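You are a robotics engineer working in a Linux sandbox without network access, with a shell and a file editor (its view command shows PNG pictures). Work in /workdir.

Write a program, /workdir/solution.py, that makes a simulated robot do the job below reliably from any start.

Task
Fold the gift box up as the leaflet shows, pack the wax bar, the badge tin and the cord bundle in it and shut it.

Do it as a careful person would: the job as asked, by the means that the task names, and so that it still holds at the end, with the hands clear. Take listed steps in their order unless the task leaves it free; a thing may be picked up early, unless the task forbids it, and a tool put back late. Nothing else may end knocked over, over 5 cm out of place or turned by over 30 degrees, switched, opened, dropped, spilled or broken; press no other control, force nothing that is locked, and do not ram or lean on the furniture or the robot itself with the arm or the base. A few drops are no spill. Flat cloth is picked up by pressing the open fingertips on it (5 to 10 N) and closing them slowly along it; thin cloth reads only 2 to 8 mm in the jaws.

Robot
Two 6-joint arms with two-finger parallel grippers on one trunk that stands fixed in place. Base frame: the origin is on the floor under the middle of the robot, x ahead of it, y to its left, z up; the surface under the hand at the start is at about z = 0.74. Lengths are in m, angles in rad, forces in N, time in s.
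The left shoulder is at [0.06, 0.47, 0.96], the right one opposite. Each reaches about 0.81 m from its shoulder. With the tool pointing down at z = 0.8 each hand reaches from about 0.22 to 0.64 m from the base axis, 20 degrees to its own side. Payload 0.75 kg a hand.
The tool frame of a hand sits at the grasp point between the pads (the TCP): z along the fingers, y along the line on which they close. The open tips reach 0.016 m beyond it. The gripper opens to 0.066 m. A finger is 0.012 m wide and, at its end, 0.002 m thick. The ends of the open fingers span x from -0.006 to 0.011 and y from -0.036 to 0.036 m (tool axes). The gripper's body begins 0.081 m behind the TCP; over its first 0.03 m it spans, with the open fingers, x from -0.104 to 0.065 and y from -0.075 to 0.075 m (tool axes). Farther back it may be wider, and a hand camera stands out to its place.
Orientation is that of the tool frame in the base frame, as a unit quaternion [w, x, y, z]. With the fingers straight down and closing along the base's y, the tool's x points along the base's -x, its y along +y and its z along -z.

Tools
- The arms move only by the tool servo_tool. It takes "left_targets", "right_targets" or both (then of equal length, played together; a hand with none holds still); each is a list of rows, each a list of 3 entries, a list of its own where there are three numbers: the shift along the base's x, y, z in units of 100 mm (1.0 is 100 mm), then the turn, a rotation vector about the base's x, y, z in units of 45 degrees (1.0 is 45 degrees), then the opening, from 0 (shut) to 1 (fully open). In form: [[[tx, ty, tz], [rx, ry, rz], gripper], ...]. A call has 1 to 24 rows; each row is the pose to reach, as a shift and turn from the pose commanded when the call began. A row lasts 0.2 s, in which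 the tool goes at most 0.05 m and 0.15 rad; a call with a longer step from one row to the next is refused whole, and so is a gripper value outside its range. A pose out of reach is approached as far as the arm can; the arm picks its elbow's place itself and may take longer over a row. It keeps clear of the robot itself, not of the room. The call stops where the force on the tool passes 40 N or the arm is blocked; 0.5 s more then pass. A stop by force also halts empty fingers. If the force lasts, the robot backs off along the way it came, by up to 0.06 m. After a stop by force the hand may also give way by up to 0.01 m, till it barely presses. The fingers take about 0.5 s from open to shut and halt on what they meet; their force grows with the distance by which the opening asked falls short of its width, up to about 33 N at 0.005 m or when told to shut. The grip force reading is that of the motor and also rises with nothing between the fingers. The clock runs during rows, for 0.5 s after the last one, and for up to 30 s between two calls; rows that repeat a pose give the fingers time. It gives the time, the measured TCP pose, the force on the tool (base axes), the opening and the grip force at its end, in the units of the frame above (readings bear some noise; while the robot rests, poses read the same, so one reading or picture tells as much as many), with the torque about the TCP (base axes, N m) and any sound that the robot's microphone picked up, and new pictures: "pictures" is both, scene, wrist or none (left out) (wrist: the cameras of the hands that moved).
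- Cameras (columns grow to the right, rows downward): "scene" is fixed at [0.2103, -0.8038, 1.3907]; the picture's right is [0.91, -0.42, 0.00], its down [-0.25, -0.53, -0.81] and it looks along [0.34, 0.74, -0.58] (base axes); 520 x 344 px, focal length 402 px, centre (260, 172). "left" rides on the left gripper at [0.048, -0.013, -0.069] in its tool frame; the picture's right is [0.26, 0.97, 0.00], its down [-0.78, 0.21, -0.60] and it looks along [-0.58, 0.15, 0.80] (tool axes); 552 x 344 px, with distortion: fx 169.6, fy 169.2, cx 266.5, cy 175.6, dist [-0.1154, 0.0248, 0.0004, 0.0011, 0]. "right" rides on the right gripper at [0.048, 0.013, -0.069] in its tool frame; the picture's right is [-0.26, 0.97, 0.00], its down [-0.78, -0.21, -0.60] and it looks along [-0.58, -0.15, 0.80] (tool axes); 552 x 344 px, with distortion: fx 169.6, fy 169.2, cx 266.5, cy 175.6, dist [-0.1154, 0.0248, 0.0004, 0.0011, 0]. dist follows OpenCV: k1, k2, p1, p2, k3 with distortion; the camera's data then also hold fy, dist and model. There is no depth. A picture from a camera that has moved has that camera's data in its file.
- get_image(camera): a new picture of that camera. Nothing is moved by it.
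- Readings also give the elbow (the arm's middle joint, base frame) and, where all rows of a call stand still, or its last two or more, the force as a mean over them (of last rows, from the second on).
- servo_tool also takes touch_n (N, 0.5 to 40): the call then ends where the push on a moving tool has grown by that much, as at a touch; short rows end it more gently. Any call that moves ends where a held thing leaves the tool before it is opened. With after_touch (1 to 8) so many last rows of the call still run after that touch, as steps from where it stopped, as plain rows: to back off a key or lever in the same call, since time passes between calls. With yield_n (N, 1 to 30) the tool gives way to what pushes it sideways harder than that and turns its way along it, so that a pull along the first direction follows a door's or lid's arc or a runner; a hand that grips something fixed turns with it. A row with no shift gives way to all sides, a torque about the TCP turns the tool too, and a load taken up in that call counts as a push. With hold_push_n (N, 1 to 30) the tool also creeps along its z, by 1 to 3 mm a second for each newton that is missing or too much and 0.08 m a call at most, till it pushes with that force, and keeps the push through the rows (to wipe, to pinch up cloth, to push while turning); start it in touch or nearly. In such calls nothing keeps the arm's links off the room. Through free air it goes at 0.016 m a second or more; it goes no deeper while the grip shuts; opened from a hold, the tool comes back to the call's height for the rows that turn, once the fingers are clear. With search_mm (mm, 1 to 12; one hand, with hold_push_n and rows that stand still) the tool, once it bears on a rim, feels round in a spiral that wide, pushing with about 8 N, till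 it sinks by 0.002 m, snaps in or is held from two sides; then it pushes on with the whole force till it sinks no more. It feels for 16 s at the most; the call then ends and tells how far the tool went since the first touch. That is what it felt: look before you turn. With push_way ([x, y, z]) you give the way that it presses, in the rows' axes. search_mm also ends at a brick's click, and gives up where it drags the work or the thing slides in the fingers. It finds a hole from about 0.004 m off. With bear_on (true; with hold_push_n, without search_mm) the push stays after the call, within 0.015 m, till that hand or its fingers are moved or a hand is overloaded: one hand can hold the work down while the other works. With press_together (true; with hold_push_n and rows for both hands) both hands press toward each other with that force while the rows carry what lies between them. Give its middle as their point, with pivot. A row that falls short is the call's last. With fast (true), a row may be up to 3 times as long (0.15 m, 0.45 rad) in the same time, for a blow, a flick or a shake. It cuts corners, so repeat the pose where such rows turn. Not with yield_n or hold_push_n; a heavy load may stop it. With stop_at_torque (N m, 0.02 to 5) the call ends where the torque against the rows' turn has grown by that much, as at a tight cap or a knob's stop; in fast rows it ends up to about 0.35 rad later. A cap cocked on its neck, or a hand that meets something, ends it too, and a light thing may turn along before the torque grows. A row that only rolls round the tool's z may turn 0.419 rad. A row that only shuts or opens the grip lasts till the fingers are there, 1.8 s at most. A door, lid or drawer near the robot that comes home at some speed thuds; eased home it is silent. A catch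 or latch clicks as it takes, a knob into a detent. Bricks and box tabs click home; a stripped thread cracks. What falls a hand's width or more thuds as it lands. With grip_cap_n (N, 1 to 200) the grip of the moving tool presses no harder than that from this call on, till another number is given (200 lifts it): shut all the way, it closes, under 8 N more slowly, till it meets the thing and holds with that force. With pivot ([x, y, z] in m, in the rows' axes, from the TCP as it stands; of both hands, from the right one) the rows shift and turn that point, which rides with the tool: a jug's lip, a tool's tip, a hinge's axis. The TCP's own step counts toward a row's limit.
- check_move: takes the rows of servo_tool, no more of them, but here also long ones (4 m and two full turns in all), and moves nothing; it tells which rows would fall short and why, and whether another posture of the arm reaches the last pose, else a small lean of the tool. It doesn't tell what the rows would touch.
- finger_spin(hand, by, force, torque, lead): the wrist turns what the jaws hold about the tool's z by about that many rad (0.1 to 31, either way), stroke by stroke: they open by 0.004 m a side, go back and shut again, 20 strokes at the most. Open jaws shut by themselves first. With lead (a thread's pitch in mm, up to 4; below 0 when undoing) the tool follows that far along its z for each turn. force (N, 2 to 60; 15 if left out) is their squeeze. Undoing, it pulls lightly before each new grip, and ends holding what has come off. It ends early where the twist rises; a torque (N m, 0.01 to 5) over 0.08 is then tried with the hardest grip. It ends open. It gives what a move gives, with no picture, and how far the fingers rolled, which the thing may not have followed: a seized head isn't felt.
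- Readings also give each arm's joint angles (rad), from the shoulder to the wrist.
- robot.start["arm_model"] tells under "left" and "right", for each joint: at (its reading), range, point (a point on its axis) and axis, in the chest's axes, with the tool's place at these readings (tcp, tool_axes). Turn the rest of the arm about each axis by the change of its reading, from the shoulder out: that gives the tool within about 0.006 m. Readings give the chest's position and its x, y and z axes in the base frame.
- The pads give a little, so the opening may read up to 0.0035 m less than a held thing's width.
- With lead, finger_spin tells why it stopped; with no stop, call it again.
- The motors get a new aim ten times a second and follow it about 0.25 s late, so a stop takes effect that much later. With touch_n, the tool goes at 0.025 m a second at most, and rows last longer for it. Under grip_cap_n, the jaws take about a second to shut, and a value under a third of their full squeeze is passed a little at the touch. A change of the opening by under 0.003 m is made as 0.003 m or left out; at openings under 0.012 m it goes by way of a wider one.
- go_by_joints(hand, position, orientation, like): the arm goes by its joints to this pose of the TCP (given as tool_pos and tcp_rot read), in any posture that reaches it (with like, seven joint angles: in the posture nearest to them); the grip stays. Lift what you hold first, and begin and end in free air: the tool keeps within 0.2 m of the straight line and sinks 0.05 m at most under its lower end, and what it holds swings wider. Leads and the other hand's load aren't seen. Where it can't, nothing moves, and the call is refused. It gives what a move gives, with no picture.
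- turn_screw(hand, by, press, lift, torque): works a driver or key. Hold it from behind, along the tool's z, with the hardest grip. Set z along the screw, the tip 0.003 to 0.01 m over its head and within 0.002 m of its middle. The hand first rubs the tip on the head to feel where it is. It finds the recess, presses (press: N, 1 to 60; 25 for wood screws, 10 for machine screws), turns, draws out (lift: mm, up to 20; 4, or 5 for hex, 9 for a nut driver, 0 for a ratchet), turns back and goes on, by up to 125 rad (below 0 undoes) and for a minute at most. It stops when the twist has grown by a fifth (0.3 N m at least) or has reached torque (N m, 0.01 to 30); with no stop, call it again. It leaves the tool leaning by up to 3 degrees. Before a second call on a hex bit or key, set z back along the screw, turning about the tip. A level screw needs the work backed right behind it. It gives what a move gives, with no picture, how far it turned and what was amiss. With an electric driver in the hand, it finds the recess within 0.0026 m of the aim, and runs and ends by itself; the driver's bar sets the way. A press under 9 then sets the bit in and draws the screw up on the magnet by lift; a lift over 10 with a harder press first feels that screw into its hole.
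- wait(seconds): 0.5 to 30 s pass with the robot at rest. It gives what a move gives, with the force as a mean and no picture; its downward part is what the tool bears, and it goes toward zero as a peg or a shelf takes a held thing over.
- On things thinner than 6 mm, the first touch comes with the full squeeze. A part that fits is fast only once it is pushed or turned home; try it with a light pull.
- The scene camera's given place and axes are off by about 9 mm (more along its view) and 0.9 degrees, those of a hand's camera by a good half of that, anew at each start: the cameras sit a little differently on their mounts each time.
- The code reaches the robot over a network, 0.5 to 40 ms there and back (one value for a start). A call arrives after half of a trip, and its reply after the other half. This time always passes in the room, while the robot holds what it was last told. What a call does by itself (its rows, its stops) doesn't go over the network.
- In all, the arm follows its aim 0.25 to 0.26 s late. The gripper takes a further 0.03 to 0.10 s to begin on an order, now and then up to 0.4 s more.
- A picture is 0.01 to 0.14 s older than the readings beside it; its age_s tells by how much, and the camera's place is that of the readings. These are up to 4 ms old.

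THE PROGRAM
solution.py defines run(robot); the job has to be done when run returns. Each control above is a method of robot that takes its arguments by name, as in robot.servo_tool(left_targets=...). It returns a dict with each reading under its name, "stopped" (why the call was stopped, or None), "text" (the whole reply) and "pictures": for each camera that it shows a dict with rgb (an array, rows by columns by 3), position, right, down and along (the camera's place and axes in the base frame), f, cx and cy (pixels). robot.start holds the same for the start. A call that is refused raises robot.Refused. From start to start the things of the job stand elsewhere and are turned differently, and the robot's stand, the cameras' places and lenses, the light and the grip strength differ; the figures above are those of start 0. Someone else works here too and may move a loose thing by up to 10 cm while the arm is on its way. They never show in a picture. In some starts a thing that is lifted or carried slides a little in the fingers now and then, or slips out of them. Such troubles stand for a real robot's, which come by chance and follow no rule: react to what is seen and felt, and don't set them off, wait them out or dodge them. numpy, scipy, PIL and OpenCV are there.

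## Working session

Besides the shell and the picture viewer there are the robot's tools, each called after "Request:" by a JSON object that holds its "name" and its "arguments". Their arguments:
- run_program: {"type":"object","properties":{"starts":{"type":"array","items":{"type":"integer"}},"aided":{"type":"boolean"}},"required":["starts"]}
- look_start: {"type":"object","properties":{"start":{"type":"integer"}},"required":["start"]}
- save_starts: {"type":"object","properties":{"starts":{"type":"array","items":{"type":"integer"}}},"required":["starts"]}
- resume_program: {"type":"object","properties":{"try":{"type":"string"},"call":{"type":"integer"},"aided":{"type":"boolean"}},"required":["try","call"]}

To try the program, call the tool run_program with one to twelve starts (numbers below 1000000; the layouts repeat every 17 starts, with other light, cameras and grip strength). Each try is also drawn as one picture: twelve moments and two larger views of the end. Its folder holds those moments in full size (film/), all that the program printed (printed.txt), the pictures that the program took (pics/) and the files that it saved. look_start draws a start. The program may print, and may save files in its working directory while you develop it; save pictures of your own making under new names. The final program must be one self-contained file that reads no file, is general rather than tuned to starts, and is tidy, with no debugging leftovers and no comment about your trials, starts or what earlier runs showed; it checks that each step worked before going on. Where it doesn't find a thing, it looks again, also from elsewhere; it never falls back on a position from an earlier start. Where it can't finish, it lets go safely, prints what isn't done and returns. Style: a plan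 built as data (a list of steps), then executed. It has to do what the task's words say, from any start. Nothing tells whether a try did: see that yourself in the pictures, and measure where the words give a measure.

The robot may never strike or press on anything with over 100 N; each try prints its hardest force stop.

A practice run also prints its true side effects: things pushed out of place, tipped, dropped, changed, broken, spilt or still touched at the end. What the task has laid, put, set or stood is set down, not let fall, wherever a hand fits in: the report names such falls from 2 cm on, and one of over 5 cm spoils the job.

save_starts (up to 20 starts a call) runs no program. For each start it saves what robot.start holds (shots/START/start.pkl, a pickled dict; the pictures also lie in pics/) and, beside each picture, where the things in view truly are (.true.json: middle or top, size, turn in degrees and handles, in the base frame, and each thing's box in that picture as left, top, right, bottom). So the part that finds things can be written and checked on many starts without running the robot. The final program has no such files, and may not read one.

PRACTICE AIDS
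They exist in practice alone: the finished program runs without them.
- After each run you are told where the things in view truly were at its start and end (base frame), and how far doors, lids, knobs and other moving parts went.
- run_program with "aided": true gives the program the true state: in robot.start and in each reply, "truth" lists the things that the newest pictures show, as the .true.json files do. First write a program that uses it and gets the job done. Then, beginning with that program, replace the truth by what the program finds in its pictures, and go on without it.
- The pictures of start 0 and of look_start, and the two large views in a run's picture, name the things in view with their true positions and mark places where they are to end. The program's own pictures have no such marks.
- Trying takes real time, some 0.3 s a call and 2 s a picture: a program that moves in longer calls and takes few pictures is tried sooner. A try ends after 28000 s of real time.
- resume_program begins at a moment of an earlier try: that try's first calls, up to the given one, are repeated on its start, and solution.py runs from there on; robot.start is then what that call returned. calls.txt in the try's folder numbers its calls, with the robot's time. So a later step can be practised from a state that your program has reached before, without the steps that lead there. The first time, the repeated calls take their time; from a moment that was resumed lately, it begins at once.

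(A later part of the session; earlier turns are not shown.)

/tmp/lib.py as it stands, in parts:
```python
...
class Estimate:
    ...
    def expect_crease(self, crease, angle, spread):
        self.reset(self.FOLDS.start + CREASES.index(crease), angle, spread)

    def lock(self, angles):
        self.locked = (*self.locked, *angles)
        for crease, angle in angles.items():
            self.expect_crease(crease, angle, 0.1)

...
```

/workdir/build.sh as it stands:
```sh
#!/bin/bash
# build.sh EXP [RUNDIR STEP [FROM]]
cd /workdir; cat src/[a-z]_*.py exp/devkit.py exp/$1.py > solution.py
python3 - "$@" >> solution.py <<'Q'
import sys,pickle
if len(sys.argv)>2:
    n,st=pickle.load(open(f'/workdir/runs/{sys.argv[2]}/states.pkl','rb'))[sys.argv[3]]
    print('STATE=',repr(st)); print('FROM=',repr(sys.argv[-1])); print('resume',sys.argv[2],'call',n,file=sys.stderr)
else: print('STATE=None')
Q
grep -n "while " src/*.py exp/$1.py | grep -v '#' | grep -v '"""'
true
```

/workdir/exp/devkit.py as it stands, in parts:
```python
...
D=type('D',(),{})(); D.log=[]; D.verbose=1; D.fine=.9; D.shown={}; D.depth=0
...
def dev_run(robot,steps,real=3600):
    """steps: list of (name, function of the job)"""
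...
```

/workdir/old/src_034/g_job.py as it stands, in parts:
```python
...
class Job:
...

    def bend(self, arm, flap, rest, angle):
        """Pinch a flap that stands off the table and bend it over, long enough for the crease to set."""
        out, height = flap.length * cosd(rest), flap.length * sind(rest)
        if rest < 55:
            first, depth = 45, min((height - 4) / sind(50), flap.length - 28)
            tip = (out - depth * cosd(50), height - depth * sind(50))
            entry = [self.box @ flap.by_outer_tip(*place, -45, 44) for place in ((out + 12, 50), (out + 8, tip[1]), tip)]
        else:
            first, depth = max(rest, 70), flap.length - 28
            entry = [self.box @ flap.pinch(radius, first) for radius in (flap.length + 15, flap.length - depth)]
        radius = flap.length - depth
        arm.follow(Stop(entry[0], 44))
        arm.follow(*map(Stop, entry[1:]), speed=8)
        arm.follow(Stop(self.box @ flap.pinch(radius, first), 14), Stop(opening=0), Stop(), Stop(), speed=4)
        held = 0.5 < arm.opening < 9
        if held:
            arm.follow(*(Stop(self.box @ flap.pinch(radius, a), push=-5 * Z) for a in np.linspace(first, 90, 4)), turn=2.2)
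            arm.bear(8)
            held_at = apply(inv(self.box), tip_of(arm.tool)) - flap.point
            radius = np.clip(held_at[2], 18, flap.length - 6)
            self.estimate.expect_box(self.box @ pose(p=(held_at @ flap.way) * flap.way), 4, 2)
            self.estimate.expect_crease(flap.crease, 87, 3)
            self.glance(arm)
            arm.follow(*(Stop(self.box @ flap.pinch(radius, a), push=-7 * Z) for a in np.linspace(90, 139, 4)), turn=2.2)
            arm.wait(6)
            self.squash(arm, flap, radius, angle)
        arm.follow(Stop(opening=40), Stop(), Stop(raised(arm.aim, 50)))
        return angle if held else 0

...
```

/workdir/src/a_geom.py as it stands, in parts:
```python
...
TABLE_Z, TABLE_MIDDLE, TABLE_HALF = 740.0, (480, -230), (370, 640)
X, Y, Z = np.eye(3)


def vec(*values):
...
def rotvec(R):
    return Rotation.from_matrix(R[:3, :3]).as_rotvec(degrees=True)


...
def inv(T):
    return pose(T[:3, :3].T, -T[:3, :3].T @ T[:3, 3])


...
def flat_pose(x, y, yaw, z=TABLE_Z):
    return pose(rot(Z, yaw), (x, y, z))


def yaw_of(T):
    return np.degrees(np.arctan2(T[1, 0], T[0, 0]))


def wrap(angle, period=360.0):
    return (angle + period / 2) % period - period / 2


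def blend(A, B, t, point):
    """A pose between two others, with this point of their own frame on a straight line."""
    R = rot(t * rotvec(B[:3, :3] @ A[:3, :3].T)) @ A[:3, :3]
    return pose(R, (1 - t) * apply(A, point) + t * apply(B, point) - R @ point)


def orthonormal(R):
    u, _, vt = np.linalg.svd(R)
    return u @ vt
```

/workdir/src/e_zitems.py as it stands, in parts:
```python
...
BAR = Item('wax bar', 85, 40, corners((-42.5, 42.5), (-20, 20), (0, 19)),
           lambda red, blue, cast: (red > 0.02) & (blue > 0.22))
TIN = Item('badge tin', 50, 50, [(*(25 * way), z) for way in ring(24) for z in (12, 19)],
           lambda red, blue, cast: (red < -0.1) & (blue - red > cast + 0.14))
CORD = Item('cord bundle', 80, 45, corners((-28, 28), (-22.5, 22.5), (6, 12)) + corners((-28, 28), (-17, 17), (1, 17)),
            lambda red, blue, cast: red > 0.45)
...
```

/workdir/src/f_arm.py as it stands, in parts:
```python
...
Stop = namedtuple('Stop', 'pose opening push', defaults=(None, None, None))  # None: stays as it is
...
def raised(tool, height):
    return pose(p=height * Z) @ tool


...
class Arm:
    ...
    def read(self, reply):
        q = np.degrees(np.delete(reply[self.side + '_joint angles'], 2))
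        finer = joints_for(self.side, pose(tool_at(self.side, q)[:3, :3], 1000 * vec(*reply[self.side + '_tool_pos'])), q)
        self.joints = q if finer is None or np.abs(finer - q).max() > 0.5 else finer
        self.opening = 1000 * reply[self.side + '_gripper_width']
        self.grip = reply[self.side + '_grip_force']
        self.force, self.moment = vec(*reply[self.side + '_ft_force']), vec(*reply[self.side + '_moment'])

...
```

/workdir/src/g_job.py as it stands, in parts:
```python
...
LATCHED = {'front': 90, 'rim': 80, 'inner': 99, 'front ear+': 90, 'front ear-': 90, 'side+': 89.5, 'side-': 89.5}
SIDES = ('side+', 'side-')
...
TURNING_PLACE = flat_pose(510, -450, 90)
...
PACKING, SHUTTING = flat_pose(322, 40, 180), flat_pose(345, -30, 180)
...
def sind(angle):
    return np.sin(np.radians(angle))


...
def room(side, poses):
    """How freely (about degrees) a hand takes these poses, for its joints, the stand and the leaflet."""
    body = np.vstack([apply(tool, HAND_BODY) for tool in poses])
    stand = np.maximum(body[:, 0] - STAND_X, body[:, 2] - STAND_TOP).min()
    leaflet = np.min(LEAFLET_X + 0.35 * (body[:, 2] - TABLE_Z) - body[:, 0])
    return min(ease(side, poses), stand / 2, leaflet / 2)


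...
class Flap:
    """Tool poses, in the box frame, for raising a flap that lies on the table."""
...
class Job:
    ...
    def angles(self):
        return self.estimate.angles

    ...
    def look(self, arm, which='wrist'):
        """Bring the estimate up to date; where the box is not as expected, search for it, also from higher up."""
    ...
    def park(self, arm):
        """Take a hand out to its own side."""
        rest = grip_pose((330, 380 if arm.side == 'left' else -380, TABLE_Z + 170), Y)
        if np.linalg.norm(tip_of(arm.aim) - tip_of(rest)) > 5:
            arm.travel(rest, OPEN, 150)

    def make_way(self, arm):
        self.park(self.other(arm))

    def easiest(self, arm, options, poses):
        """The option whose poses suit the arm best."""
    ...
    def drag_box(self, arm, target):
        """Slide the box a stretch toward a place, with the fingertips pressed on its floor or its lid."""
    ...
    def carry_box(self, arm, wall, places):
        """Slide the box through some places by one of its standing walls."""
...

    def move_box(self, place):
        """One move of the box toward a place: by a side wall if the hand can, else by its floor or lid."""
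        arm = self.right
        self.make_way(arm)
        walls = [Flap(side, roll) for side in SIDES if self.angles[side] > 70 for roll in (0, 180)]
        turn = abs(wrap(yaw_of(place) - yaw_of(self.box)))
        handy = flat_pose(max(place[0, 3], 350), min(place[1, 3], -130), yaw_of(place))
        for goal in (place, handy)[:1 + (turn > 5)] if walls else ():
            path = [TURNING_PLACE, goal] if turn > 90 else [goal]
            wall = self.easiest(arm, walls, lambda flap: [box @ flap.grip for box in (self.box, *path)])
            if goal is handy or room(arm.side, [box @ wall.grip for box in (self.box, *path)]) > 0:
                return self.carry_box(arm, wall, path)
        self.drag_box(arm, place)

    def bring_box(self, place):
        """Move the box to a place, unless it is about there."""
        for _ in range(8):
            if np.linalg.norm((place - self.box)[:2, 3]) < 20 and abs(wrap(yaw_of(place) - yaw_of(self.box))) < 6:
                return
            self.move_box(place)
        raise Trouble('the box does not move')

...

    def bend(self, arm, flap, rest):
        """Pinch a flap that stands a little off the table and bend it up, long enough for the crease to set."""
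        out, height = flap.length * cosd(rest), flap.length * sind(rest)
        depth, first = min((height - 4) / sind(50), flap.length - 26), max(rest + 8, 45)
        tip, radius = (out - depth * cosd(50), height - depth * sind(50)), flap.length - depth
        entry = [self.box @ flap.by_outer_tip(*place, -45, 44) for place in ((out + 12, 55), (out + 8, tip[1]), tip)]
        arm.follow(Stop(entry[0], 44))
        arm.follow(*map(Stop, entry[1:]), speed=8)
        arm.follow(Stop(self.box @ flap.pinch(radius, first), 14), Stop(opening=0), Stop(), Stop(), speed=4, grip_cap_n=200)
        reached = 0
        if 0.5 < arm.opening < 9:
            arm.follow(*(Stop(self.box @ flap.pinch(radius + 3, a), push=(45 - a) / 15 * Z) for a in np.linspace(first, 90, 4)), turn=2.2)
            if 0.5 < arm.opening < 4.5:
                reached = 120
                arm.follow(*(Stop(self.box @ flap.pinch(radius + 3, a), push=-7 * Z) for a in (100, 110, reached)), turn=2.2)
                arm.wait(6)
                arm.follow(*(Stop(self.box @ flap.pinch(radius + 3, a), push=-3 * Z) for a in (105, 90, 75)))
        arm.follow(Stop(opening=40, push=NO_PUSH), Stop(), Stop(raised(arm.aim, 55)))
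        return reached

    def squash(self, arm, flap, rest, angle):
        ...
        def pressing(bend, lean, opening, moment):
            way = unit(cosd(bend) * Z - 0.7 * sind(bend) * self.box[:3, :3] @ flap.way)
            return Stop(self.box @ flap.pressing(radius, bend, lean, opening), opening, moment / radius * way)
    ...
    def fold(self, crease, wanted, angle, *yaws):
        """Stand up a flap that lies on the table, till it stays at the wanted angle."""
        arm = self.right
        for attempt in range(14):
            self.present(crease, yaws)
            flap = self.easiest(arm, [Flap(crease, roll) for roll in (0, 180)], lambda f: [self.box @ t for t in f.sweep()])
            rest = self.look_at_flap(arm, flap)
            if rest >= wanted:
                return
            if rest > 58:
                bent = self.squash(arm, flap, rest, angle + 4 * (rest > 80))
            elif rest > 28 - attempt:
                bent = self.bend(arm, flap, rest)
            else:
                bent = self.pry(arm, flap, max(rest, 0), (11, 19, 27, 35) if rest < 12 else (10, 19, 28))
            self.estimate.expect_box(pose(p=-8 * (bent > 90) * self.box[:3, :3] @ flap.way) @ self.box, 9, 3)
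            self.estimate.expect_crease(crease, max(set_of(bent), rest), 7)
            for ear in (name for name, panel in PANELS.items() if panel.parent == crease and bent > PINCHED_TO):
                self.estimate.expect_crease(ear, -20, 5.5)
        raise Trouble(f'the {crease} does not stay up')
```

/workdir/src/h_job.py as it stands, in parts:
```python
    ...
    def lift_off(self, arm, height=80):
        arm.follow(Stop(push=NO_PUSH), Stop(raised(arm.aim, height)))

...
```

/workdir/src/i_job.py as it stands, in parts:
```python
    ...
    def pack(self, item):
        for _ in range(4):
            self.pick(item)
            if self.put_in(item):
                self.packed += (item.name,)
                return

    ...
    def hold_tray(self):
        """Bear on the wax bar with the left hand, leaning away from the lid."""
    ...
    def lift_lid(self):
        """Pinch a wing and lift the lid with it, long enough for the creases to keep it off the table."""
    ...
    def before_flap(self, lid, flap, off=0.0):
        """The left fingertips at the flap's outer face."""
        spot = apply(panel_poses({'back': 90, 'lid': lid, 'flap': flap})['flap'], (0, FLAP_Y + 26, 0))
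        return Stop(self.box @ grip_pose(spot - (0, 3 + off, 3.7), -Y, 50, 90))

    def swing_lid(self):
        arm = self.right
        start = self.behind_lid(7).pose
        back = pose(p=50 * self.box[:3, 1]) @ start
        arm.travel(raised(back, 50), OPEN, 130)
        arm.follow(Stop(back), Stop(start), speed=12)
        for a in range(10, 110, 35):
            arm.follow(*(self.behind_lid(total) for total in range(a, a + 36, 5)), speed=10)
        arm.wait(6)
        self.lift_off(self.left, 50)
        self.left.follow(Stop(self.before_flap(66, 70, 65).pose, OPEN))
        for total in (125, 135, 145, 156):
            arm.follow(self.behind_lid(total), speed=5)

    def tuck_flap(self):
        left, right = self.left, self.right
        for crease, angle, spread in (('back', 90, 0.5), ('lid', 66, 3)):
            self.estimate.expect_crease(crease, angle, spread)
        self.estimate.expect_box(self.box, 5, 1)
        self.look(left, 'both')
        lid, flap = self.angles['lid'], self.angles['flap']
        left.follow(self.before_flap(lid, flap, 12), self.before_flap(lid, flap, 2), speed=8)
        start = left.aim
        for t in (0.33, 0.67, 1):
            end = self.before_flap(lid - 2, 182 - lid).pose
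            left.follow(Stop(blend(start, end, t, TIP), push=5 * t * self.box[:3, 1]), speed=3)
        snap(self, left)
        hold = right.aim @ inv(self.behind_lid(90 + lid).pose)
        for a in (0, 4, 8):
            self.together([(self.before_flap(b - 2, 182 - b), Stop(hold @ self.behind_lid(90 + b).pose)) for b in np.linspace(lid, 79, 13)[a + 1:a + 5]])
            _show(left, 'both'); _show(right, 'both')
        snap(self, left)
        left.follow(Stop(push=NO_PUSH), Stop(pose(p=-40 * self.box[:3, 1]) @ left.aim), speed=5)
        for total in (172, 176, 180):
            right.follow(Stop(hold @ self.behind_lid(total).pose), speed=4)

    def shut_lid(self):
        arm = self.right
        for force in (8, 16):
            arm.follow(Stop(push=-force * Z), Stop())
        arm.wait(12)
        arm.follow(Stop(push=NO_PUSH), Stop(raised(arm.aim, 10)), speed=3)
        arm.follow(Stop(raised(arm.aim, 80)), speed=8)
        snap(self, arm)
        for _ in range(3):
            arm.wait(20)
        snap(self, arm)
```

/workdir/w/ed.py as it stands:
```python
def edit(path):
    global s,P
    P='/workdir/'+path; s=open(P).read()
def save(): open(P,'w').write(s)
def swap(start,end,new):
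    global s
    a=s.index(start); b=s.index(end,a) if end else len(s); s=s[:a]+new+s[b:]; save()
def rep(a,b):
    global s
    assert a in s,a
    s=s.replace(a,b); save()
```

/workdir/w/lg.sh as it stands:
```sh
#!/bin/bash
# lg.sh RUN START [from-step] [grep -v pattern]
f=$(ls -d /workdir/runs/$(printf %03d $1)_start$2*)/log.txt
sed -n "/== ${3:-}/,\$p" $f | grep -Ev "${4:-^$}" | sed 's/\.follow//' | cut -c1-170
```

```bash
cd /workdir && w/lg.sh 41 3 unset 'travel' | cut -c1-190
```

```text
== unset at call 774
#776 look r 69/-0/0 moved[ 0.1  0.3 -0. ] err[-4.8 -1.1 -0.3] be+=79(83)
#777 1558s s_unset r [2 282 32] L5 e[1.7 -0.1 0.1] F[-1 -1 2] w39.6/0 | 344,-21,-179 
#778 1559s s_unset r [1 283 31] L5 e[1.1 1.0 -0.7] F[-2 -3 4] w1.8/30 | 344,-22,-179 flap=94.9
#779 1563s s_unset r [2 299 27] L26 e[1.8 1.1 -1.0] F[-1 -1 4] w1.8/30 | 344,-22,-179 flap=64.3
#780 1567s wait r [2 299 27] L26 e[1.8 1.3 -1.1] F[-1 -0 5] w1.8/30 | 344,-22,-179 
#781 1568s s_unset r [-0 294 31] L18 e[-0.2 -0.0 1.3] F[1 1 -3] w35.7/0 | 344,-22,-179 flap=78.4
#782 1570s s_unset r [2 302 26] L29 e[2.4 1.7 -1.2] F[0 -1 3] w1.8/29 | 344,-22,-179 flap=60.5
#783 1575s wait r [2 302 26] L30 e[2.5 1.8 -1.3] F[-1 -1 4] w1.8/30 | 344,-22,-179 
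#784 1576s s_unset r [1 295 31] L18 e[0.7 0.4 1.2] F[0 1 -4] w35.7/0 | 344,-22,-179 flap=78.4
#785 1579s s_unset r [3 304 25] L34 e[2.8 1.7 -1.5] F[-1 -0 5] w1.8/30 | 343,-22,-179 flap=56.4
#786 1583s wait r [3 304 25] L34 e[2.8 1.9 -1.6] F[0 0 6] w1.8/30 | 343,-22,-179 
#787 1585s s_unset r [1 294 31] L18 e[0.8 0.2 0.6] F[1 2 -5] w35.7/0 | 343,-22,-179 flap=78.4
#788 1587s s_unset r [4 304 22] L37 e[3.9 0.9 -3.1] F[-0 -1 2] w1.8/31 | 343,-23,-179 flap=52.8
#789 1592s wait r [4 305 22] L37 e[4.1 1.2 -3.1] F[-1 -2 2] w1.8/30 | 343,-23,-179 
#790 1594s s_unset r [-0 294 31] L18 e[-0.1 -0.5 0.8] F[-0 -0 -4] w35.7/0 | 343,-23,-179 flap=77.3
#791 1597s s_unset r [3 307 21] L41 e[2.9 1.6 -3.0] F[5 -0 4] w1.8/30 | 343,-23,-179 flap=48.7
#792 1601s wait r [2 307 21] L41 e[2.3 1.6 -2.9] F[3 -1 3] w1.8/30 | 343,-23,-179 
#793 1603s s_unset r [1 295 30] L18 e[0.6 0.4 -0.2] F[-1 1 -3] w36.0/0 | 343,-23,-179 flap=73.7
#794 1604s s_unset r [-1 294 90] L18 e[-1.1 0.0 -0.3] F[-0 2 -4] w36.0/0 | 343,-23,-179 
#796 look r 71/0/3 moved[-0.4 -0.8 -0.3] err[-4.2  0.1 -0.5] be+=79(83)
== hold at call 796
#798 look l 57/3/2 moved[-0.1 -0.3  0. ] err[-4.3 -0.3 -0.5] be+=80(83)
#799 1614s hold_tray l [11 -31 29] L25 e[-0.5 -0.8 0.9] F[-1 2 2] w43.8/0 | 343,-23,-179 
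#800 1615s hold_tray.press l [11 -30 24] L25 e[-0.6 -0.5 2.3] F[-0 -1 16] w43.8/0 | 343,-23,-179 
== lift at call 800
#802 look r 110/2/3 moved[-0.8 -1.1 -0.2] err[-5.1 -1.3 -0.7] 
#803 1622s lift_lid r [-70 223 23] L35 e[1.9 1.5 0.6] F[3 1 3] w40.2/0 | 343,-23,-179 
#804 1623s lift_lid r [-71 223 23] L35 e[0.6 1.5 0.9] F[3 0 4] w1.8/30 | 343,-23,-179 
#805 1629s lift_lid r [-71 142 119] L31 e[0.6 0.3 -0.1] F[8 8 -0] w1.8/30 | 343,-23,-179 s+=89.2 be+=83.6 back=29.4 s-=89.8 lid=36.7 be-=84.5 flap=74.5
#806 1637s wait r [-72 142 119] L31 e[0.2 -0.2 -0.0] F[4 4 1] w1.8/30 | 343,-23,-179 
#807 1640s lift_lid r [-72 208 64] L13 e[-0.3 0.9 0.1] F[-6 -3 -1] w1.8/30 | 343,-23,-179 lid=13.4
#808 1642s lift_lid r [-74 208 123] L13 e[-1.7 0.8 -1.3] F[0 -0 -4] w39.9/0 | 343,-23,-179 back=8.5
== swing at call 808
#812 1655s swing_lid r [3 262 15] L45 e[2.7 -0.1 0.2] F[4 2 2] w65.7/0 | 343,-23,-179 
#813 1659s swing_lid r [1 225 109] L45 e[0.8 0.2 0.2] F[1 1 -4] w65.7/0 | 343,-23,-179 lid=27.2
#814 1662s swing_lid r [1 147 140] L45 e[1.4 2.0 -2.6] F[4 4 0] w65.7/0 | 343,-23,-179 be+=85.2 lid=39.6 be-=85.9
#815 1666s swing_lid r [-1 60 138] L37 e[-0.5 1.8 -1.3] F[3 5 0] w65.7/0 | 343,-23,-179 be+=88.5 back=74.9
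#816 1672s wait r [-0 59 139] L37 e[-0.3 0.6 -0.7] F[4 3 0] w66.0/1 | 343,-23,-179 back=76.7 lid=37.4
#817 1674s lift_off l [12 -30 70] L25 e[-0.1 0.4 -1.7] F[0 -1 -4] w43.8/0 | 343,-23,-179 be-=88.8
#818 1675s swing_lid l [1 -145 93] L50 e[0.5 0.2 0.4] F[-4 3 -3] w66.0/0 | 343,-23,-179 back=77.3 lid=36.6
#819 1677s swing_lid r [-0 36 132] L34 e[-0.3 1.2 -0.8] F[4 5 -0] w65.7/0 | 343,-23,-179 be+=89.4 back=87.4 lid=35.8 be-=89.4
#820 1678s swing_lid r [-1 19 124] L31 e[-0.8 0.7 0.2] F[5 7 0] w65.7/0 | 343,-21,-179 be+=90.0 back=90.5 lid=42.0 be-=90.0
#821 1680s swing_lid r [-1 7 112] L28 e[-1.0 0.6 0.4] F[5 6 2] w65.7/0 | 343,-21,-179 lid=52.0
#822 1681s swing_lid r [-1 -3 97] L24 e[-0.8 0.5 0.6] F[4 7 2] w65.7/0 | 343,-21,-179 lid=63.1
== tuck at call 822
#823 look s 159/0/1 moved[-0.1  0.8 -0.8] err[-5.2 -2.5 -1.5] lid=66(63) be+=81(90) be-=83(90)
#823 look l 86/9/5 moved[0.3 5.  0.2] err[-4.9  2.4 -1.3] lid=64(63) be+=81(90) be-=83(90)
#824 1684s tuck_flap l [-0 -80 97] L50 e[-0.5 -0.9 1.1] F[4 -4 1] w66.0/0 | 343,-21,-179 
#825 1685s tuck_flap l [-0 -72 95] L50 e[-0.1 1.0 0.0] F[3 -3 1] w66.0/0 | 343,-21,-179 flap=83.4
#826 1686s tuck_flap l [-2 -64 96] L51 e[-1.9 1.5 1.7] F[4 -5 2] w66.0/0 | 343,-21,-180 flap=102.3
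#827 1688s tuck_flap l [-1 -58 95] L50 e[-1.3 0.2 1.4] F[3 -6 1] w66.0/0 | 343,-21,-180 flap=120.4
#828 snap | 343,-21,-180 flap=121.5
#829 1690s both l [2 -62 83] L50 e[1.9 2.0 1.5] F[-1 -0 2] w66.0/0 | 343,-21,-180 lid=67.9 flap=120.3
#829 1690s both r [-1 -1 90] L23 e[-1.0 0.1 1.0] F[2 5 1] w65.7/0 | 343,-21,-180 
#830 1691s both l [1 -66 72] L50 e[0.7 2.4 2.7] F[-0 -1 3] w66.0/0 | 343,-21,-180 back=90.0 lid=73.6 flap=116.7
#830 1691s both r [-1 -3 83] L21 e[-1.0 0.5 1.3] F[3 7 3] w65.7/0 | 343,-21,-180 
#831 1693s both l [1 -69 60] L50 e[1.2 3.1 3.0] F[-1 -0 2] w66.0/0 | 344,-21,-180 lid=79.6 flap=114.2
#831 1693s both r [-1 -6 74] L20 e[-1.1 0.1 0.5] F[4 8 2] w65.7/0 | 344,-21,-180 
#832 snap | 344,-21,-180 
#833 1696s tuck_flap l [2 -111 56] L50 e[2.0 0.8 -1.1] F[-4 3 -3] w66.0/0 | 344,-21,-180 flap=96.3
#834 1697s tuck_flap r [-1 -7 70] L20 e[-1.5 -0.1 1.2] F[3 5 1] w65.7/0 | 344,-21,-180 lid=82.4 flap=95.4
#835 1698s tuck_flap r [-1 -8 63] L19 e[-1.4 -0.2 1.3] F[4 7 2] w65.7/0 | 344,-21,-180 lid=86.4 flap=93.3
#836 1699s tuck_flap r [-2 -10 58] L20 e[-1.6 -1.7 2.6] F[2 3 4] w65.7/0 | 344,-21,-180 back=90.5 lid=89.9
== shut at call 836
#837 1700s shut_lid r [-1 -10 55] L19 e[-0.7 -1.2 -0.9] F[-1 -0 5] w65.4/0 | 344,-21,-180 lid=92.2 flap=92.8
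#838 1701s shut_lid r [-0 -9 54] L19 e[-0.6 -0.8 -1.4] F[-1 -2 12] w65.1/0 | 344,-21,-180 back=89.8 lid=92.7 flap=92.2
#839 1713s wait r [-0 -8 54] L19 e[-0.3 -0.1 -1.4] F[-2 -0 13] w65.1/0 | 344,-21,-180 back=89.3 lid=93.2 flap=91.2
#840 1715s shut_lid r [0 -9 66] L19 e[0.0 -0.6 0.2] F[-1 -1 -3] w65.7/0 | 344,-21,-180 back=88.5 lid=87.1 flap=92.2
#841 1718s shut_lid r [0 -9 144] L19 e[0.3 -0.1 -1.9] F[0 1 -3] w65.7/0 | 344,-21,-180 back=80.8 lid=59.2
#842 snap | 344,-21,-180 
#843 1739s wait r [0 -11 150] L20 e[0.2 -3.0 4.9] F[-1 -2 -2] w65.7/0 | 344,-21,-180 back=80.1 lid=58.7
#844 1760s wait r [1 -12 153] L20 e[0.5 -4.0 7.6] F[-1 -1 -1] w65.7/0 | 344,-21,-180 
#845 1780s wait r [1 -13 155] L20 e[0.5 -4.4 9.1] F[-1 -1 -0] w65.7/0 | 344,-21,-180 back=79.6
#846 snap | 344,-21,-180 
END call 846 real 208s s+=90 be+=90 fe+=90 back=80 front=90 rim=80 inner=99 w+=90 s-=90 lid=58 be-=90 flap=92 w-=90 fe-=90
```

```bash
cd /workdir && cat > /tmp/e.py <<'E'
exec(open('w/ed.py').read())
edit('src/g_job.py')
rep("def bend(self, arm, flap, rest):","def bend(self, arm, flap, rest, angle):")
rep("reached = 120\n","reached = angle\n")
rep("for a in (100, 110, reached)), turn=2.2)","for a in np.linspace(90, angle, 4)[1:]), turn=2.2)")
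rep("for a in (105, 90, 75)))","for a in np.linspace(angle, angle - 45, 4)[1:]))")
rep("self.bend(arm, flap, rest)","self.bend(arm, flap, rest, min(angle, 120))")
edit('src/i_job.py')
rep("FLAP_Y + 26","FLAP_Y + 29")
rep("self.before_flap(lid - 2, 182 - lid).pose","self.before_flap(lid, 101).pose")
rep("self.before_flap(b - 2, 182 - b)","self.before_flap(b - 1, 101)")
rep("self.before_flap(66, 70, 65)","self.before_flap(66, 62, 60)")
rep("np.linspace(lid, 79, 13)","np.linspace(lid, 78, 13)")
rep("(('back', 90, 0.5), ('lid', 66, 3))","(('back', 90, 0.5), ('lid', 64, 3), ('back ear+', 90, 0.5), ('back ear-', 90, 0.5))")
rep("Stop(raised(arm.aim, 80)), speed=8","Stop(raised(arm.aim, 150)), speed=8")
E
python3 /tmp/e.py; cat > exp/f9.py <<'E'
def s_off(j):
    j.estimate.lock(LATCHED)
    for n in ('back','lid','flap','wing+','wing-'): j.estimate.expect_crease(n,0,.1)
    j.lift_off(j.right); j.park(j.left); j.look(j.right,'both')
def s_hold(j): D.fine=.4; j.hold_tray()
STEPS=[('off',s_off),
 ('wing1',lambda j:j.fold('wing-',87,156,180)),
 ('wing2',lambda j:j.fold('wing+',87,156,180)),
 ('flap',lambda j:j.fold('flap',50,110,180)),('topack',lambda j:j.bring_box(PACKING)),
 ('cord',lambda j:j.pack(CORD)),('bar',lambda j:j.pack(BAR)),('tin',lambda j:j.pack(TIN)),
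 ('toshut',lambda j:j.bring_box(SHUTTING)),
 ('hold',s_hold),('lift',lambda j:j.lift_lid()),('swing',lambda j:j.swing_lid()),('tuck',lambda j:j.tuck_flap()),('shut',lambda j:j.shut_lid()),
]
def run(robot): dev_run(robot,STEPS,3000)
E
./build.sh f9 034_start3 END off;  timeout 280 python3 w/dry.py 3 | grep -E 'END|FAIL|close'
```

```text
END call 704 real 2s s+=89 be+=83 fe+=90 back=-0 front=90 rim=80 inner=99 w+=0 s-=89 lid=0 be-=84 flap=0 w-=0 fe-=90
close: {}resume 034_start3 call 404
```

Request:
{"name": "resume_program", "arguments": {"try": "034_start3", "call": 404, "aided": true}}

```text
start 3: the program ran to its end; ended at 1047 s after 108 calls; force stops 0; side effects: none; picture: runs/042_start3/film.png
truly, at the start (base frame, m): gift box middle [0.429, -0.108, 0.741], turned -167.0 degrees; wax bar middle [0.587, 0.271, 0.749], turned 76.0 degrees; gift box inside top [0.43, -0.11, 0.743], turned -167.0 degrees; badge tin middle [0.638, 0.165, 0.749], turned 11.0 degrees; cord bundle middle [0.559, 0.081, 0.749], turned -19.0 degrees; gift box right side middle [0.33, -0.13, 0.741], turned to -0.0 degrees (shut 90.0, open 0.0); gift box right back ear middle [0.353, -0.234, 0.741], turned to 0.0 degrees (shut 90.0, open 0.0); gift box right front ear middle [0.306, -0.025, 0.741], turned to -0.0 degrees (shut 90.0, open 0.0); gift box back wall middle [0.453, -0.213, 0.741], turned to -0.0 degrees (shut 90.0, open 0.0); gift box front wall middle [0.406, -0.003, 0.741], turned to -0.0 degrees (shut 90.0, open 0.0); gift box wall top middle [0.399, 0.025, 0.741], turned to -0.0 degrees (shut 90.0, open 0.0); gift box inner wall middle [0.393, 0.053, 0.741], turned to 0.0 degrees (shut 90.0, open 0.0); gift box right lid wing middle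 [0.386, -0.335, 0.741], turned to 0.0 degrees (shut 90.0, open 0.0); gift box left side middle [0.529, -0.086, 0.741], turned to -0.0 degrees (shut 90.0, open 0.0); gift box lid middle [0.475, -0.312, 0.741], turned to 0.0 degrees (shut 90.0, open 0.0); gift box left back ear middle [0.552, -0.19, 0.741], turned to 0.0 degrees (shut 90.0, open 0.0)
truly, at the end (base frame, m): gift box middle [0.313, -0.083, 0.742], turned 174.0 degrees; wax bar middle [0.445, 0.323, 0.749], turned 90.0 degrees; gift box inside top [0.313, -0.085, 0.743], turned 174.0 degrees; badge tin middle [0.52, 0.219, 0.749], turned -34.0 degrees; cord bundle middle [0.543, 0.33, 0.749], turned 86.0 degrees; gift box right side middle [0.237, -0.076, 0.767], turned to 89.4 degrees (shut 90.0, open 0.0); gift box right back ear middle [0.257, -0.16, 0.767], turned to 83.3 degrees (shut 90.0, open 0.0); gift box inner wall middle [0.321, -0.009, 0.768], turned to 99.2 degrees (shut 90.0, open 0.0); gift box wall top middle [0.321, -0.005, 0.793], turned to 79.9 degrees (shut 90.0, open 0.0); gift box front wall middle [0.321, -0.002, 0.767], turned to 89.5 degrees (shut 90.0, open 0.0); gift box back wall middle [0.303, -0.19, 0.742], turned to -0.0 degrees (shut 90.0, open 0.0); gift box left back ear middle [0.353, -0.169, 0.767], turned to 84.0 degrees (shut 90.0, open 0.0); gift box left side middle [0.39, -0.091, 0.767], turned to 89.4 degrees (shut 90.0, open 0.0); gift box right lid wing middle [0.201, -0.286, 0.742], turned to 0.3 degrees (shut 90.0, open 0.0); gift box lid middle [0.293, -0.291, 0.741], turned to -0.0 degrees (shut 90.0, open 0.0); gift box left lid wing middle [0.364, -0.302, 0.761], turned to 89.5 degrees (shut 90.0, open 0.0)
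truly, parts that move: gift box right side turns from 90 (shut) to 0 (open) degrees: -0 at the start, -0 to 89.4 on the way, 89.4 at the end; gift box right back ear turns from 90 (shut) to 0 (open) degrees: 0 at the start, 0 to 83.4 on the way, 83.3 at the end; gift box right front ear turns from 90 (shut) to 0 (open) degrees: -0 at the start, -0 to -0 on the way, -0 at the end; gift box back wall turns from 90 (shut) to 0 (open) degrees: -0 at the start, -0.2 to -0 on the way, -0 at the end; gift box front wall turns from 90 (shut) to 0 (open) degrees: -0 at the start, -0 to 89.5 on the way, 89.5 at the end; gift box wall top turns from 90 (shut) to 0 (open) degrees: -0 at the start, -0 to 79.9 on the way, 79.9 at the end; gift box inner wall turns from 90 (shut) to 0 (open) degrees: 0 at the start, 0 to 99.2 on the way, 99.2 at the end; gift box right lid wing turns from 90 (shut) to 0 (open) degrees: 0 at the start, 0 to 0.3 on the way, 0.3 at the end
FAILED Trouble('the right arm halted: out of reach') [('<lambda>', 1760), ('fold', 1241), ('present', 1139), ('move_box', 1119), ('carry_box', 1100), ('follow', 803), ('send', 1674), ('send', 783)]
END call 512 real 190s s+=89 be+=83 fe+=90 back=-0 front=90 rim=80 inner=99 w+=0 s-=89 lid=-0 be-=84 flap=0 w-=90 fe-=90
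```

```bash
cd /workdir && w/lg.sh 42 3 off 'travel|pry|wait' | cut -c1-230
```

```text
== off at call 404
#405 828s lift_off r [-1 215 84] L0 e[-1.0 -0.0 1.0] F[-0 0 -3] w66.0/0 | 349,-3,-180 
#408 look s 214/0/0 moved[-0.   0.2  0. ] err[-4.4 -2.1 -0.4] 
#408 look r 136/1/1 moved[-0.2  0.5 -0. ] err[-4.6 -1.6 -0.4] 
== wing1 at call 408
#411 look r 139/0/1 moved[-0.4 -0.2 -0.1] err[-5.  -1.8 -0.5] 
#412 842s carry_box r [-77 -0 26] L0 e[-0.8 -0.5 0.2] F[-2 -2 2] w50.1/0 | 349,-3,-180 
#413 844s carry_box r [-76 2 20] L1 e[0.8 1.8 -5.3] F[2 4 3] w1.8/30 | 348,-3,-180 
#414 845s carry_box r [-47 76 24] L0 e[-0.6 0.6 -1.5] F[-6 -8 -2] w1.8/30 | 319,-77,180 tilt1 z2 
#415 847s carry_box r [-77 1 80] L0 e[-0.9 1.2 -0.2] F[-0 0 -3] w50.4/0 | 319,-77,180 
#416 look s 223/0/1 moved[-0.5  3.8 -0.4] err[-6.5 -0.2 -0.4] 
#416 look r 133/0/2 moved[ 0.5 -2.  -0.1] err[-6.  -2.2 -0.5] 
#419 look r 119/1/1 moved[-0.1  0.5  0. ] err[-6.  -1.7 -0.4] 
#421 look r 81/7/2 moved[-0.2  0.5 -0. ] err[-6.3 -1.2 -0.4] 
#425 864s level_by_feel r [-89 209 1] L3 e[-0.3 0.1 0.2] F[-1 -0 25] w65.1/0 | 319,-77,180 
#426 865s level_by_feel r [-89 209 1] L3 e[0.1 0.0 0.0] F[-4 -1 15] w65.7/0 | 319,-77,180 
#427 866s level_by_feel r [-89 209 1] L2 e[0.1 0.1 -0.3] F[-5 -2 10] w66.0/0 | 319,-77,180 
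#428 866s level_by_feel r [-88 209 1] L3 e[0.2 0.1 -0.5] F[-6 -2 10] w66.0/0 | 319,-77,180 
#429 867s level_by_feel r [-88 209 1] L2 e[0.4 0.1 -0.5] F[-6 -2 10] w65.7/0 | 319,-77,180 
#447 look r 129/0/1 moved[-2.8 -0.3 -1.5] err[-5.  -1.5 -0.9] w-=16(18)
#449 look r 123/5/0 moved[-0.   0.2  0. ] err[-5.1 -1.3 -0.9] 
#468 look r 117/1/2 moved[-8.6  0.3 -1.8] err[-4.7 -1.  -0.7] w-=28(29)
#469 945s bend r [-106 209 72] L45 e[-0.2 0.4 1.2] F[7 3 2] w43.8/0 | 306,-77,177 
#470 947s bend r [-83 208 22] L45 e[0.6 -1.0 -1.0] F[-8 -3 -4] w43.8/0 | 306,-77,177 
#471 949s bend r [-90 208 23] L46 e[0.6 -0.7 2.7] F[8 2 5] w2.4/30 | 301,-75,176 w-=38
#472 954s bend r [-73 207 35] L0 e[-0.7 -1.8 5.0] F[-2 -2 8] w3.3/30 | 301,-75,176 w-=76
#473 958s bend r [-62 205 36] L31 e[-4.7 -4.2 9.8] F[5 4 27] w5.1/30 | 301,-75,176 w-=96
#475 967s bend r [-79 206 34] L15 e[0.3 -3.1 4.3] F[5 1 10] w2.1/30 | 296,-78,179 w-=72
#476 968s bend r [-81 210 83] L15 e[-1.1 1.4 -1.1] F[1 -0 -3] w40.2/0 | 296,-78,179 w-=56
#478 look r 56/1/4 moved[-2.  -1.3  1.9] err[-4.6 -0.8 -0.8] w-=69(56)
#479 973s carry_box r [-77 -0 27] L0 e[-0.1 -0.4 1.4] F[-0 1 1] w50.1/0 | 296,-78,179 
#480 974s carry_box r [-76 -1 26] L0 e[0.3 -0.6 0.2] F[-0 -1 5] w1.8/29 | 296,-78,179 
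#481 975s carry_box r [-100 0 26] L0 e[-1.4 1.2 0.1] F[5 7 2] w1.8/30 | 319,-81,180 
#482 976s carry_box r [-78 2 78] L0 e[-1.4 2.3 -2.6] F[1 -0 -4] w50.4/0 | 319,-81,180 
#483 look s 221/0/3 moved[ 0.5  0.5 -0.4] err[-5.5  0.5 -0.4] w-=58(56)
#483 look r 57/0/0 moved[ 0.8 -0.6 -0. ] err[-4.7 -0.1 -0.4] 
#485 look r 143/1/0 moved[ 0.  -0.6  0.1] err[-4.7 -0.7 -0.4] 
#486 984s bend r [-90 210 71] L45 e[1.3 0.5 0.0] F[8 2 1] w44.1/0 | 319,-81,180 
#487 985s bend r [-69 209 37] L45 e[-0.6 0.4 -2.1] F[-8 -3 -4] w44.1/0 | 318,-80,180 
#488 988s bend r [-82 208 27] L24 e[0.5 -0.6 2.0] F[-6 -2 -0] w1.8/30 | 320,-80,179 w-=65
#489 991s bend r [-72 209 30] L0 e[0.1 0.2 -0.1] F[-5 -2 -0] w1.8/30 | 321,-82,179 w-=89
#490 995s bend r [-56 208 27] L30 e[1.5 -1.0 0.2] F[3 1 13] w1.8/30 | 322,-83,179 w-=120
#492 1004s bend r [-79 210 30] L15 e[0.1 1.2 0.1] F[4 2 3] w1.8/29 | 319,-85,-180 w-=75
#493 1005s bend r [-79 211 82] L15 e[0.5 1.5 -2.5] F[-0 0 -3] w39.9/0 | 319,-84,-180 w-=70
#495 look r 141/1/1 moved[ 6.3 -3.5  0.4] err[-6.3 -1.2 -0. ] w-=72(70)
#496 1011s squash r [-83 209 33] L18 e[-1.3 0.3 0.6] F[-1 -1 3] w40.2/0 | 319,-84,-180 
#497 1012s squash r [-83 209 32] L18 e[-0.8 -0.1 0.1] F[-1 0 7] w1.8/30 | 319,-84,-180 
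#499 1019s squash r [-48 207 25] L41 e[1.4 -2.5 0.9] F[0 -1 13] w1.8/30 | 319,-85,180 w-=132
#500 1022s squash r [-31 211 13] L21 e[8.4 2.2 -5.2] F[1 0 2] w16.2/2 | 316,-85,177 w-=144
#501 1025s squash r [-22 213 11] L1 e[7.5 4.1 -4.4] F[2 1 6] w27.3/1 | 316,-86,176 w-=154
#502 1026s squash r [-22 213 11] L1 e[7.6 4.1 -4.5] F[4 2 7] w27.3/0 | 316,-86,176 
#504 1031s squash r [-22 213 11] L1 e[7.5 4.1 -4.5] F[3 1 7] w27.0/0 | 316,-86,176 
#506 1039s squash r [-57 209 34] L0 e[2.5 -0.2 0.3] F[5 2 1] w27.0/0 | 313,-83,174 w-=90
#507 1040s squash r [-58 210 81] L0 e[1.2 0.6 -2.1] F[0 -0 -4] w40.2/0 | 313,-83,174 
#509 look r 139/2/4 moved[ 2.7  1.3 -5.7] err[-5.7 -0.9  0.3] w-=90(90)
== wing2 at call 509
#511 look r 105/1/3 moved[ 0.3  0.5 -0.3] err[-5.4 -0.4 -0. ] 
#512 1047s carry_box HALT r [77 -1 36] L0 e[0.0 0.0 0.0] F[-1 -2 2] w50.1/0 | 313,-83,174  right hand out of reach, approached as far as the arm can: row 3 (row 3: the ar
FAILED Trouble('the right arm halted: out of reach') [('<lambda>', 1760), ('fold', 1241), ('present', 1139), ('move_box', 1119), ('carry_box', 1100), ('follow', 803), ('s
END call 512 real 190s s+=89 be+=83 fe+=90 back=-0 front=90 rim=80 inner=99 w+=0 s-=89 lid=-0 be-=84 flap=0 w-=90 fe-=90
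```

```bash
cd /workdir && cat > /tmp/e.py <<'E'
exec(open('w/ed.py').read())
edit('src/g_job.py')
swap("    def move_box(self, place):","    def bring_box",
'''    def move_box(self, place):
        """One move of the box toward a place: by a side wall if the hand can, else by its floor or lid."""
        def grips(wall):
            return [blend(a, b, t, NOUGHT) @ wall.grip for a, b in zip((self.box, *path), path) for t in (0, 0.5, 1)]
        arm = self.right
        self.make_way(arm)
        walls = [Flap(side, roll) for side in SIDES if self.angles[side] > 70 for roll in (0, 180)]
        shift, turn = apart(place, self.box)
        handy = flat_pose(np.clip(place[0, 3], 350, 420), min(place[1, 3], -150), yaw_of(place))
        paths = [[TURNING_PLACE, place], [TURNING_PLACE, handy], [TURNING_PLACE]] if turn > 100 else [[place]]
        if turn <= 100 and (shift > 90 or turn > 5):
            paths += [[blend(self.box, place, 0.5, NOUGHT)]] * (shift > 90) + [[handy], [blend(self.box, handy, 0.5, NOUGHT)]] * (turn > 5)
        for path in paths if walls else ():
            wall = self.easiest(arm, walls, grips)
            if room(arm.side, grips(wall)) > 0:
                return self.carry_box(arm, wall, path)
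        self.drag_box(arm, handy if walls and turn > 5 else place)

''')
rep("""            if np.linalg.norm((place - self.box)[:2, 3]) < 20 and abs(wrap(yaw_of(place) - yaw_of(self.box))) < 6:""",
"""            shift, turn = apart(place, self.box)
            if shift < 20 and turn < 6:""")
rep("0.7 * sind(bend)","0.55 * sind(bend)")
edit('src/a_geom.py')
rep("def orthonormal(R):",'''def apart(A, B):
    """By how far and by what angle two poses differ."""
    return float(np.linalg.norm((A - B)[:3, 3])), float(np.linalg.norm(rotvec(A @ inv(B))))


def orthonormal(R):''')
rep("X, Y, Z = np.eye(3)\n","X, Y, Z = np.eye(3)\nNOUGHT = np.zeros(3)\n")
E
python3 /tmp/e.py; ./build.sh f9 042_start3 wing2;  timeout 280 python3 w/dry.py 3 | grep -E 'END|FAIL|close'
```

```text
END call 751 real 2s s+=89 be+=83 fe+=90 back=-0 front=90 rim=80 inner=99 w+=0 s-=89 lid=-0 be-=84 flap=0 w-=90 fe-=90
close: {}resume 042_start3 call 509
```

Request:
{"name": "resume_program", "arguments": {"try": "042_start3", "call": 509, "aided": true}}

```text
start 3: the program ran to its end; ended at 1658 s after 271 calls; force stops 0; side effects: none; picture: runs/043_start3/film.png
truly, at the start (base frame, m): gift box middle [0.429, -0.108, 0.741], turned -167.0 degrees; wax bar middle [0.587, 0.271, 0.749], turned 76.0 degrees; gift box inside top [0.43, -0.11, 0.743], turned -167.0 degrees; badge tin middle [0.638, 0.165, 0.749], turned 11.0 degrees; cord bundle middle [0.559, 0.081, 0.749], turned -19.0 degrees; gift box right side middle [0.33, -0.13, 0.741], turned to -0.0 degrees (shut 90.0, open 0.0); gift box right back ear middle [0.353, -0.234, 0.741], turned to 0.0 degrees (shut 90.0, open 0.0); gift box right front ear middle [0.306, -0.025, 0.741], turned to -0.0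 degrees (shut 90.0, open 0.0); gift box back wall middle [0.453, -0.213, 0.741], turned to -0.0 degrees (shut 90.0, open 0.0); gift box front wall middle [0.406, -0.003, 0.741], turned to -0.0 degrees (shut 90.0, open 0.0); gift box wall top middle [0.399, 0.025, 0.741], turned to -0.0 degrees (shut 90.0, open 0.0); gift box inner wall middle [0.393, 0.053, 0.741], turned to 0.0 degrees (shut 90.0, open 0.0); gift box right lid wing middle [0.386, -0.335, 0.741], turned to 0.0 degrees (shut 90.0, open 0.0); gift box left side middle [0.529, -0.086, 0.741], turned to -0.0 degrees (shut 90.0, open 0.0); gift box lid middle [0.475, -0.312, 0.741], turned to 0.0 degrees (shut 90.0, open 0.0); gift box left back ear middle [0.552, -0.19, 0.741], turned to 0.0 degrees (shut 90.0, open 0.0)
truly, at the end (base frame, m): gift box middle [0.346, -0.011, 0.741], turned 176.0 degrees; gift box wall top middle [0.351, 0.068, 0.793], turned to 79.9 degrees (shut 90.0, open 0.0); gift box front wall middle [0.351, 0.071, 0.767], turned to 89.5 degrees (shut 90.0, open 0.0); gift box inner wall middle [0.351, 0.064, 0.768], turned to 99.1 degrees (shut 90.0, open 0.0); gift box lid flap middle [0.342, -0.06, 0.941], turned to 31.6 degrees (shut 90.0, open 0.0); gift box right side middle [0.269, -0.005, 0.767], turned to 89.1 degrees (shut 90.0, open 0.0); gift box left side middle [0.422, -0.016, 0.767], turned to 89.3 degrees (shut 90.0, open 0.0); gift box lid middle [0.339, -0.099, 0.855], turned to 56.1 degrees (shut 90.0, open 0.0)
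truly, parts that move: gift box right side turns from 90 (shut) to 0 (open) degrees: -0 at the start, -0 to 89.8 on the way, 89.1 at the end; gift box right back ear turns from 90 (shut) to 0 (open) degrees: 0 at the start, 0 to 90 on the way, 86.6 at the end; gift box right front ear turns from 90 (shut) to 0 (open) degrees: -0 at the start, -0 to 90.7 on the way, 89.6 at the end; gift box back wall turns from 90 (shut) to 0 (open) degrees: -0 at the start, -0.3 to 90.5 on the way, 87.1 at the end; gift box front wall turns from 90 (shut) to 0 (open) degrees: -0 at the start, -0 to 90.5 on the way, 89.5 at the end; gift box wall top turns from 90 (shut) to 0 (open) degrees: -0 at the start, -0 to 79.9 on the way, 79.9 at the end; gift box inner wall turns from 90 (shut) to 0 (open) degrees: 0 at the start, 0 to 99.2 on the way, 99.1 at the end; gift box right lid wing turns from 90 (shut) to 0 (open) degrees: 0 at the start, 0 to 161 on the way, 95.2 at the end
#780 snap | 346,-11,176 
END call 780 real 473s s+=89 be+=87 fe+=90 back=87 front=90 rim=80 inner=99 w+=95 s-=89 lid=56 be-=90 flap=32 w-=90 fe-=90
```

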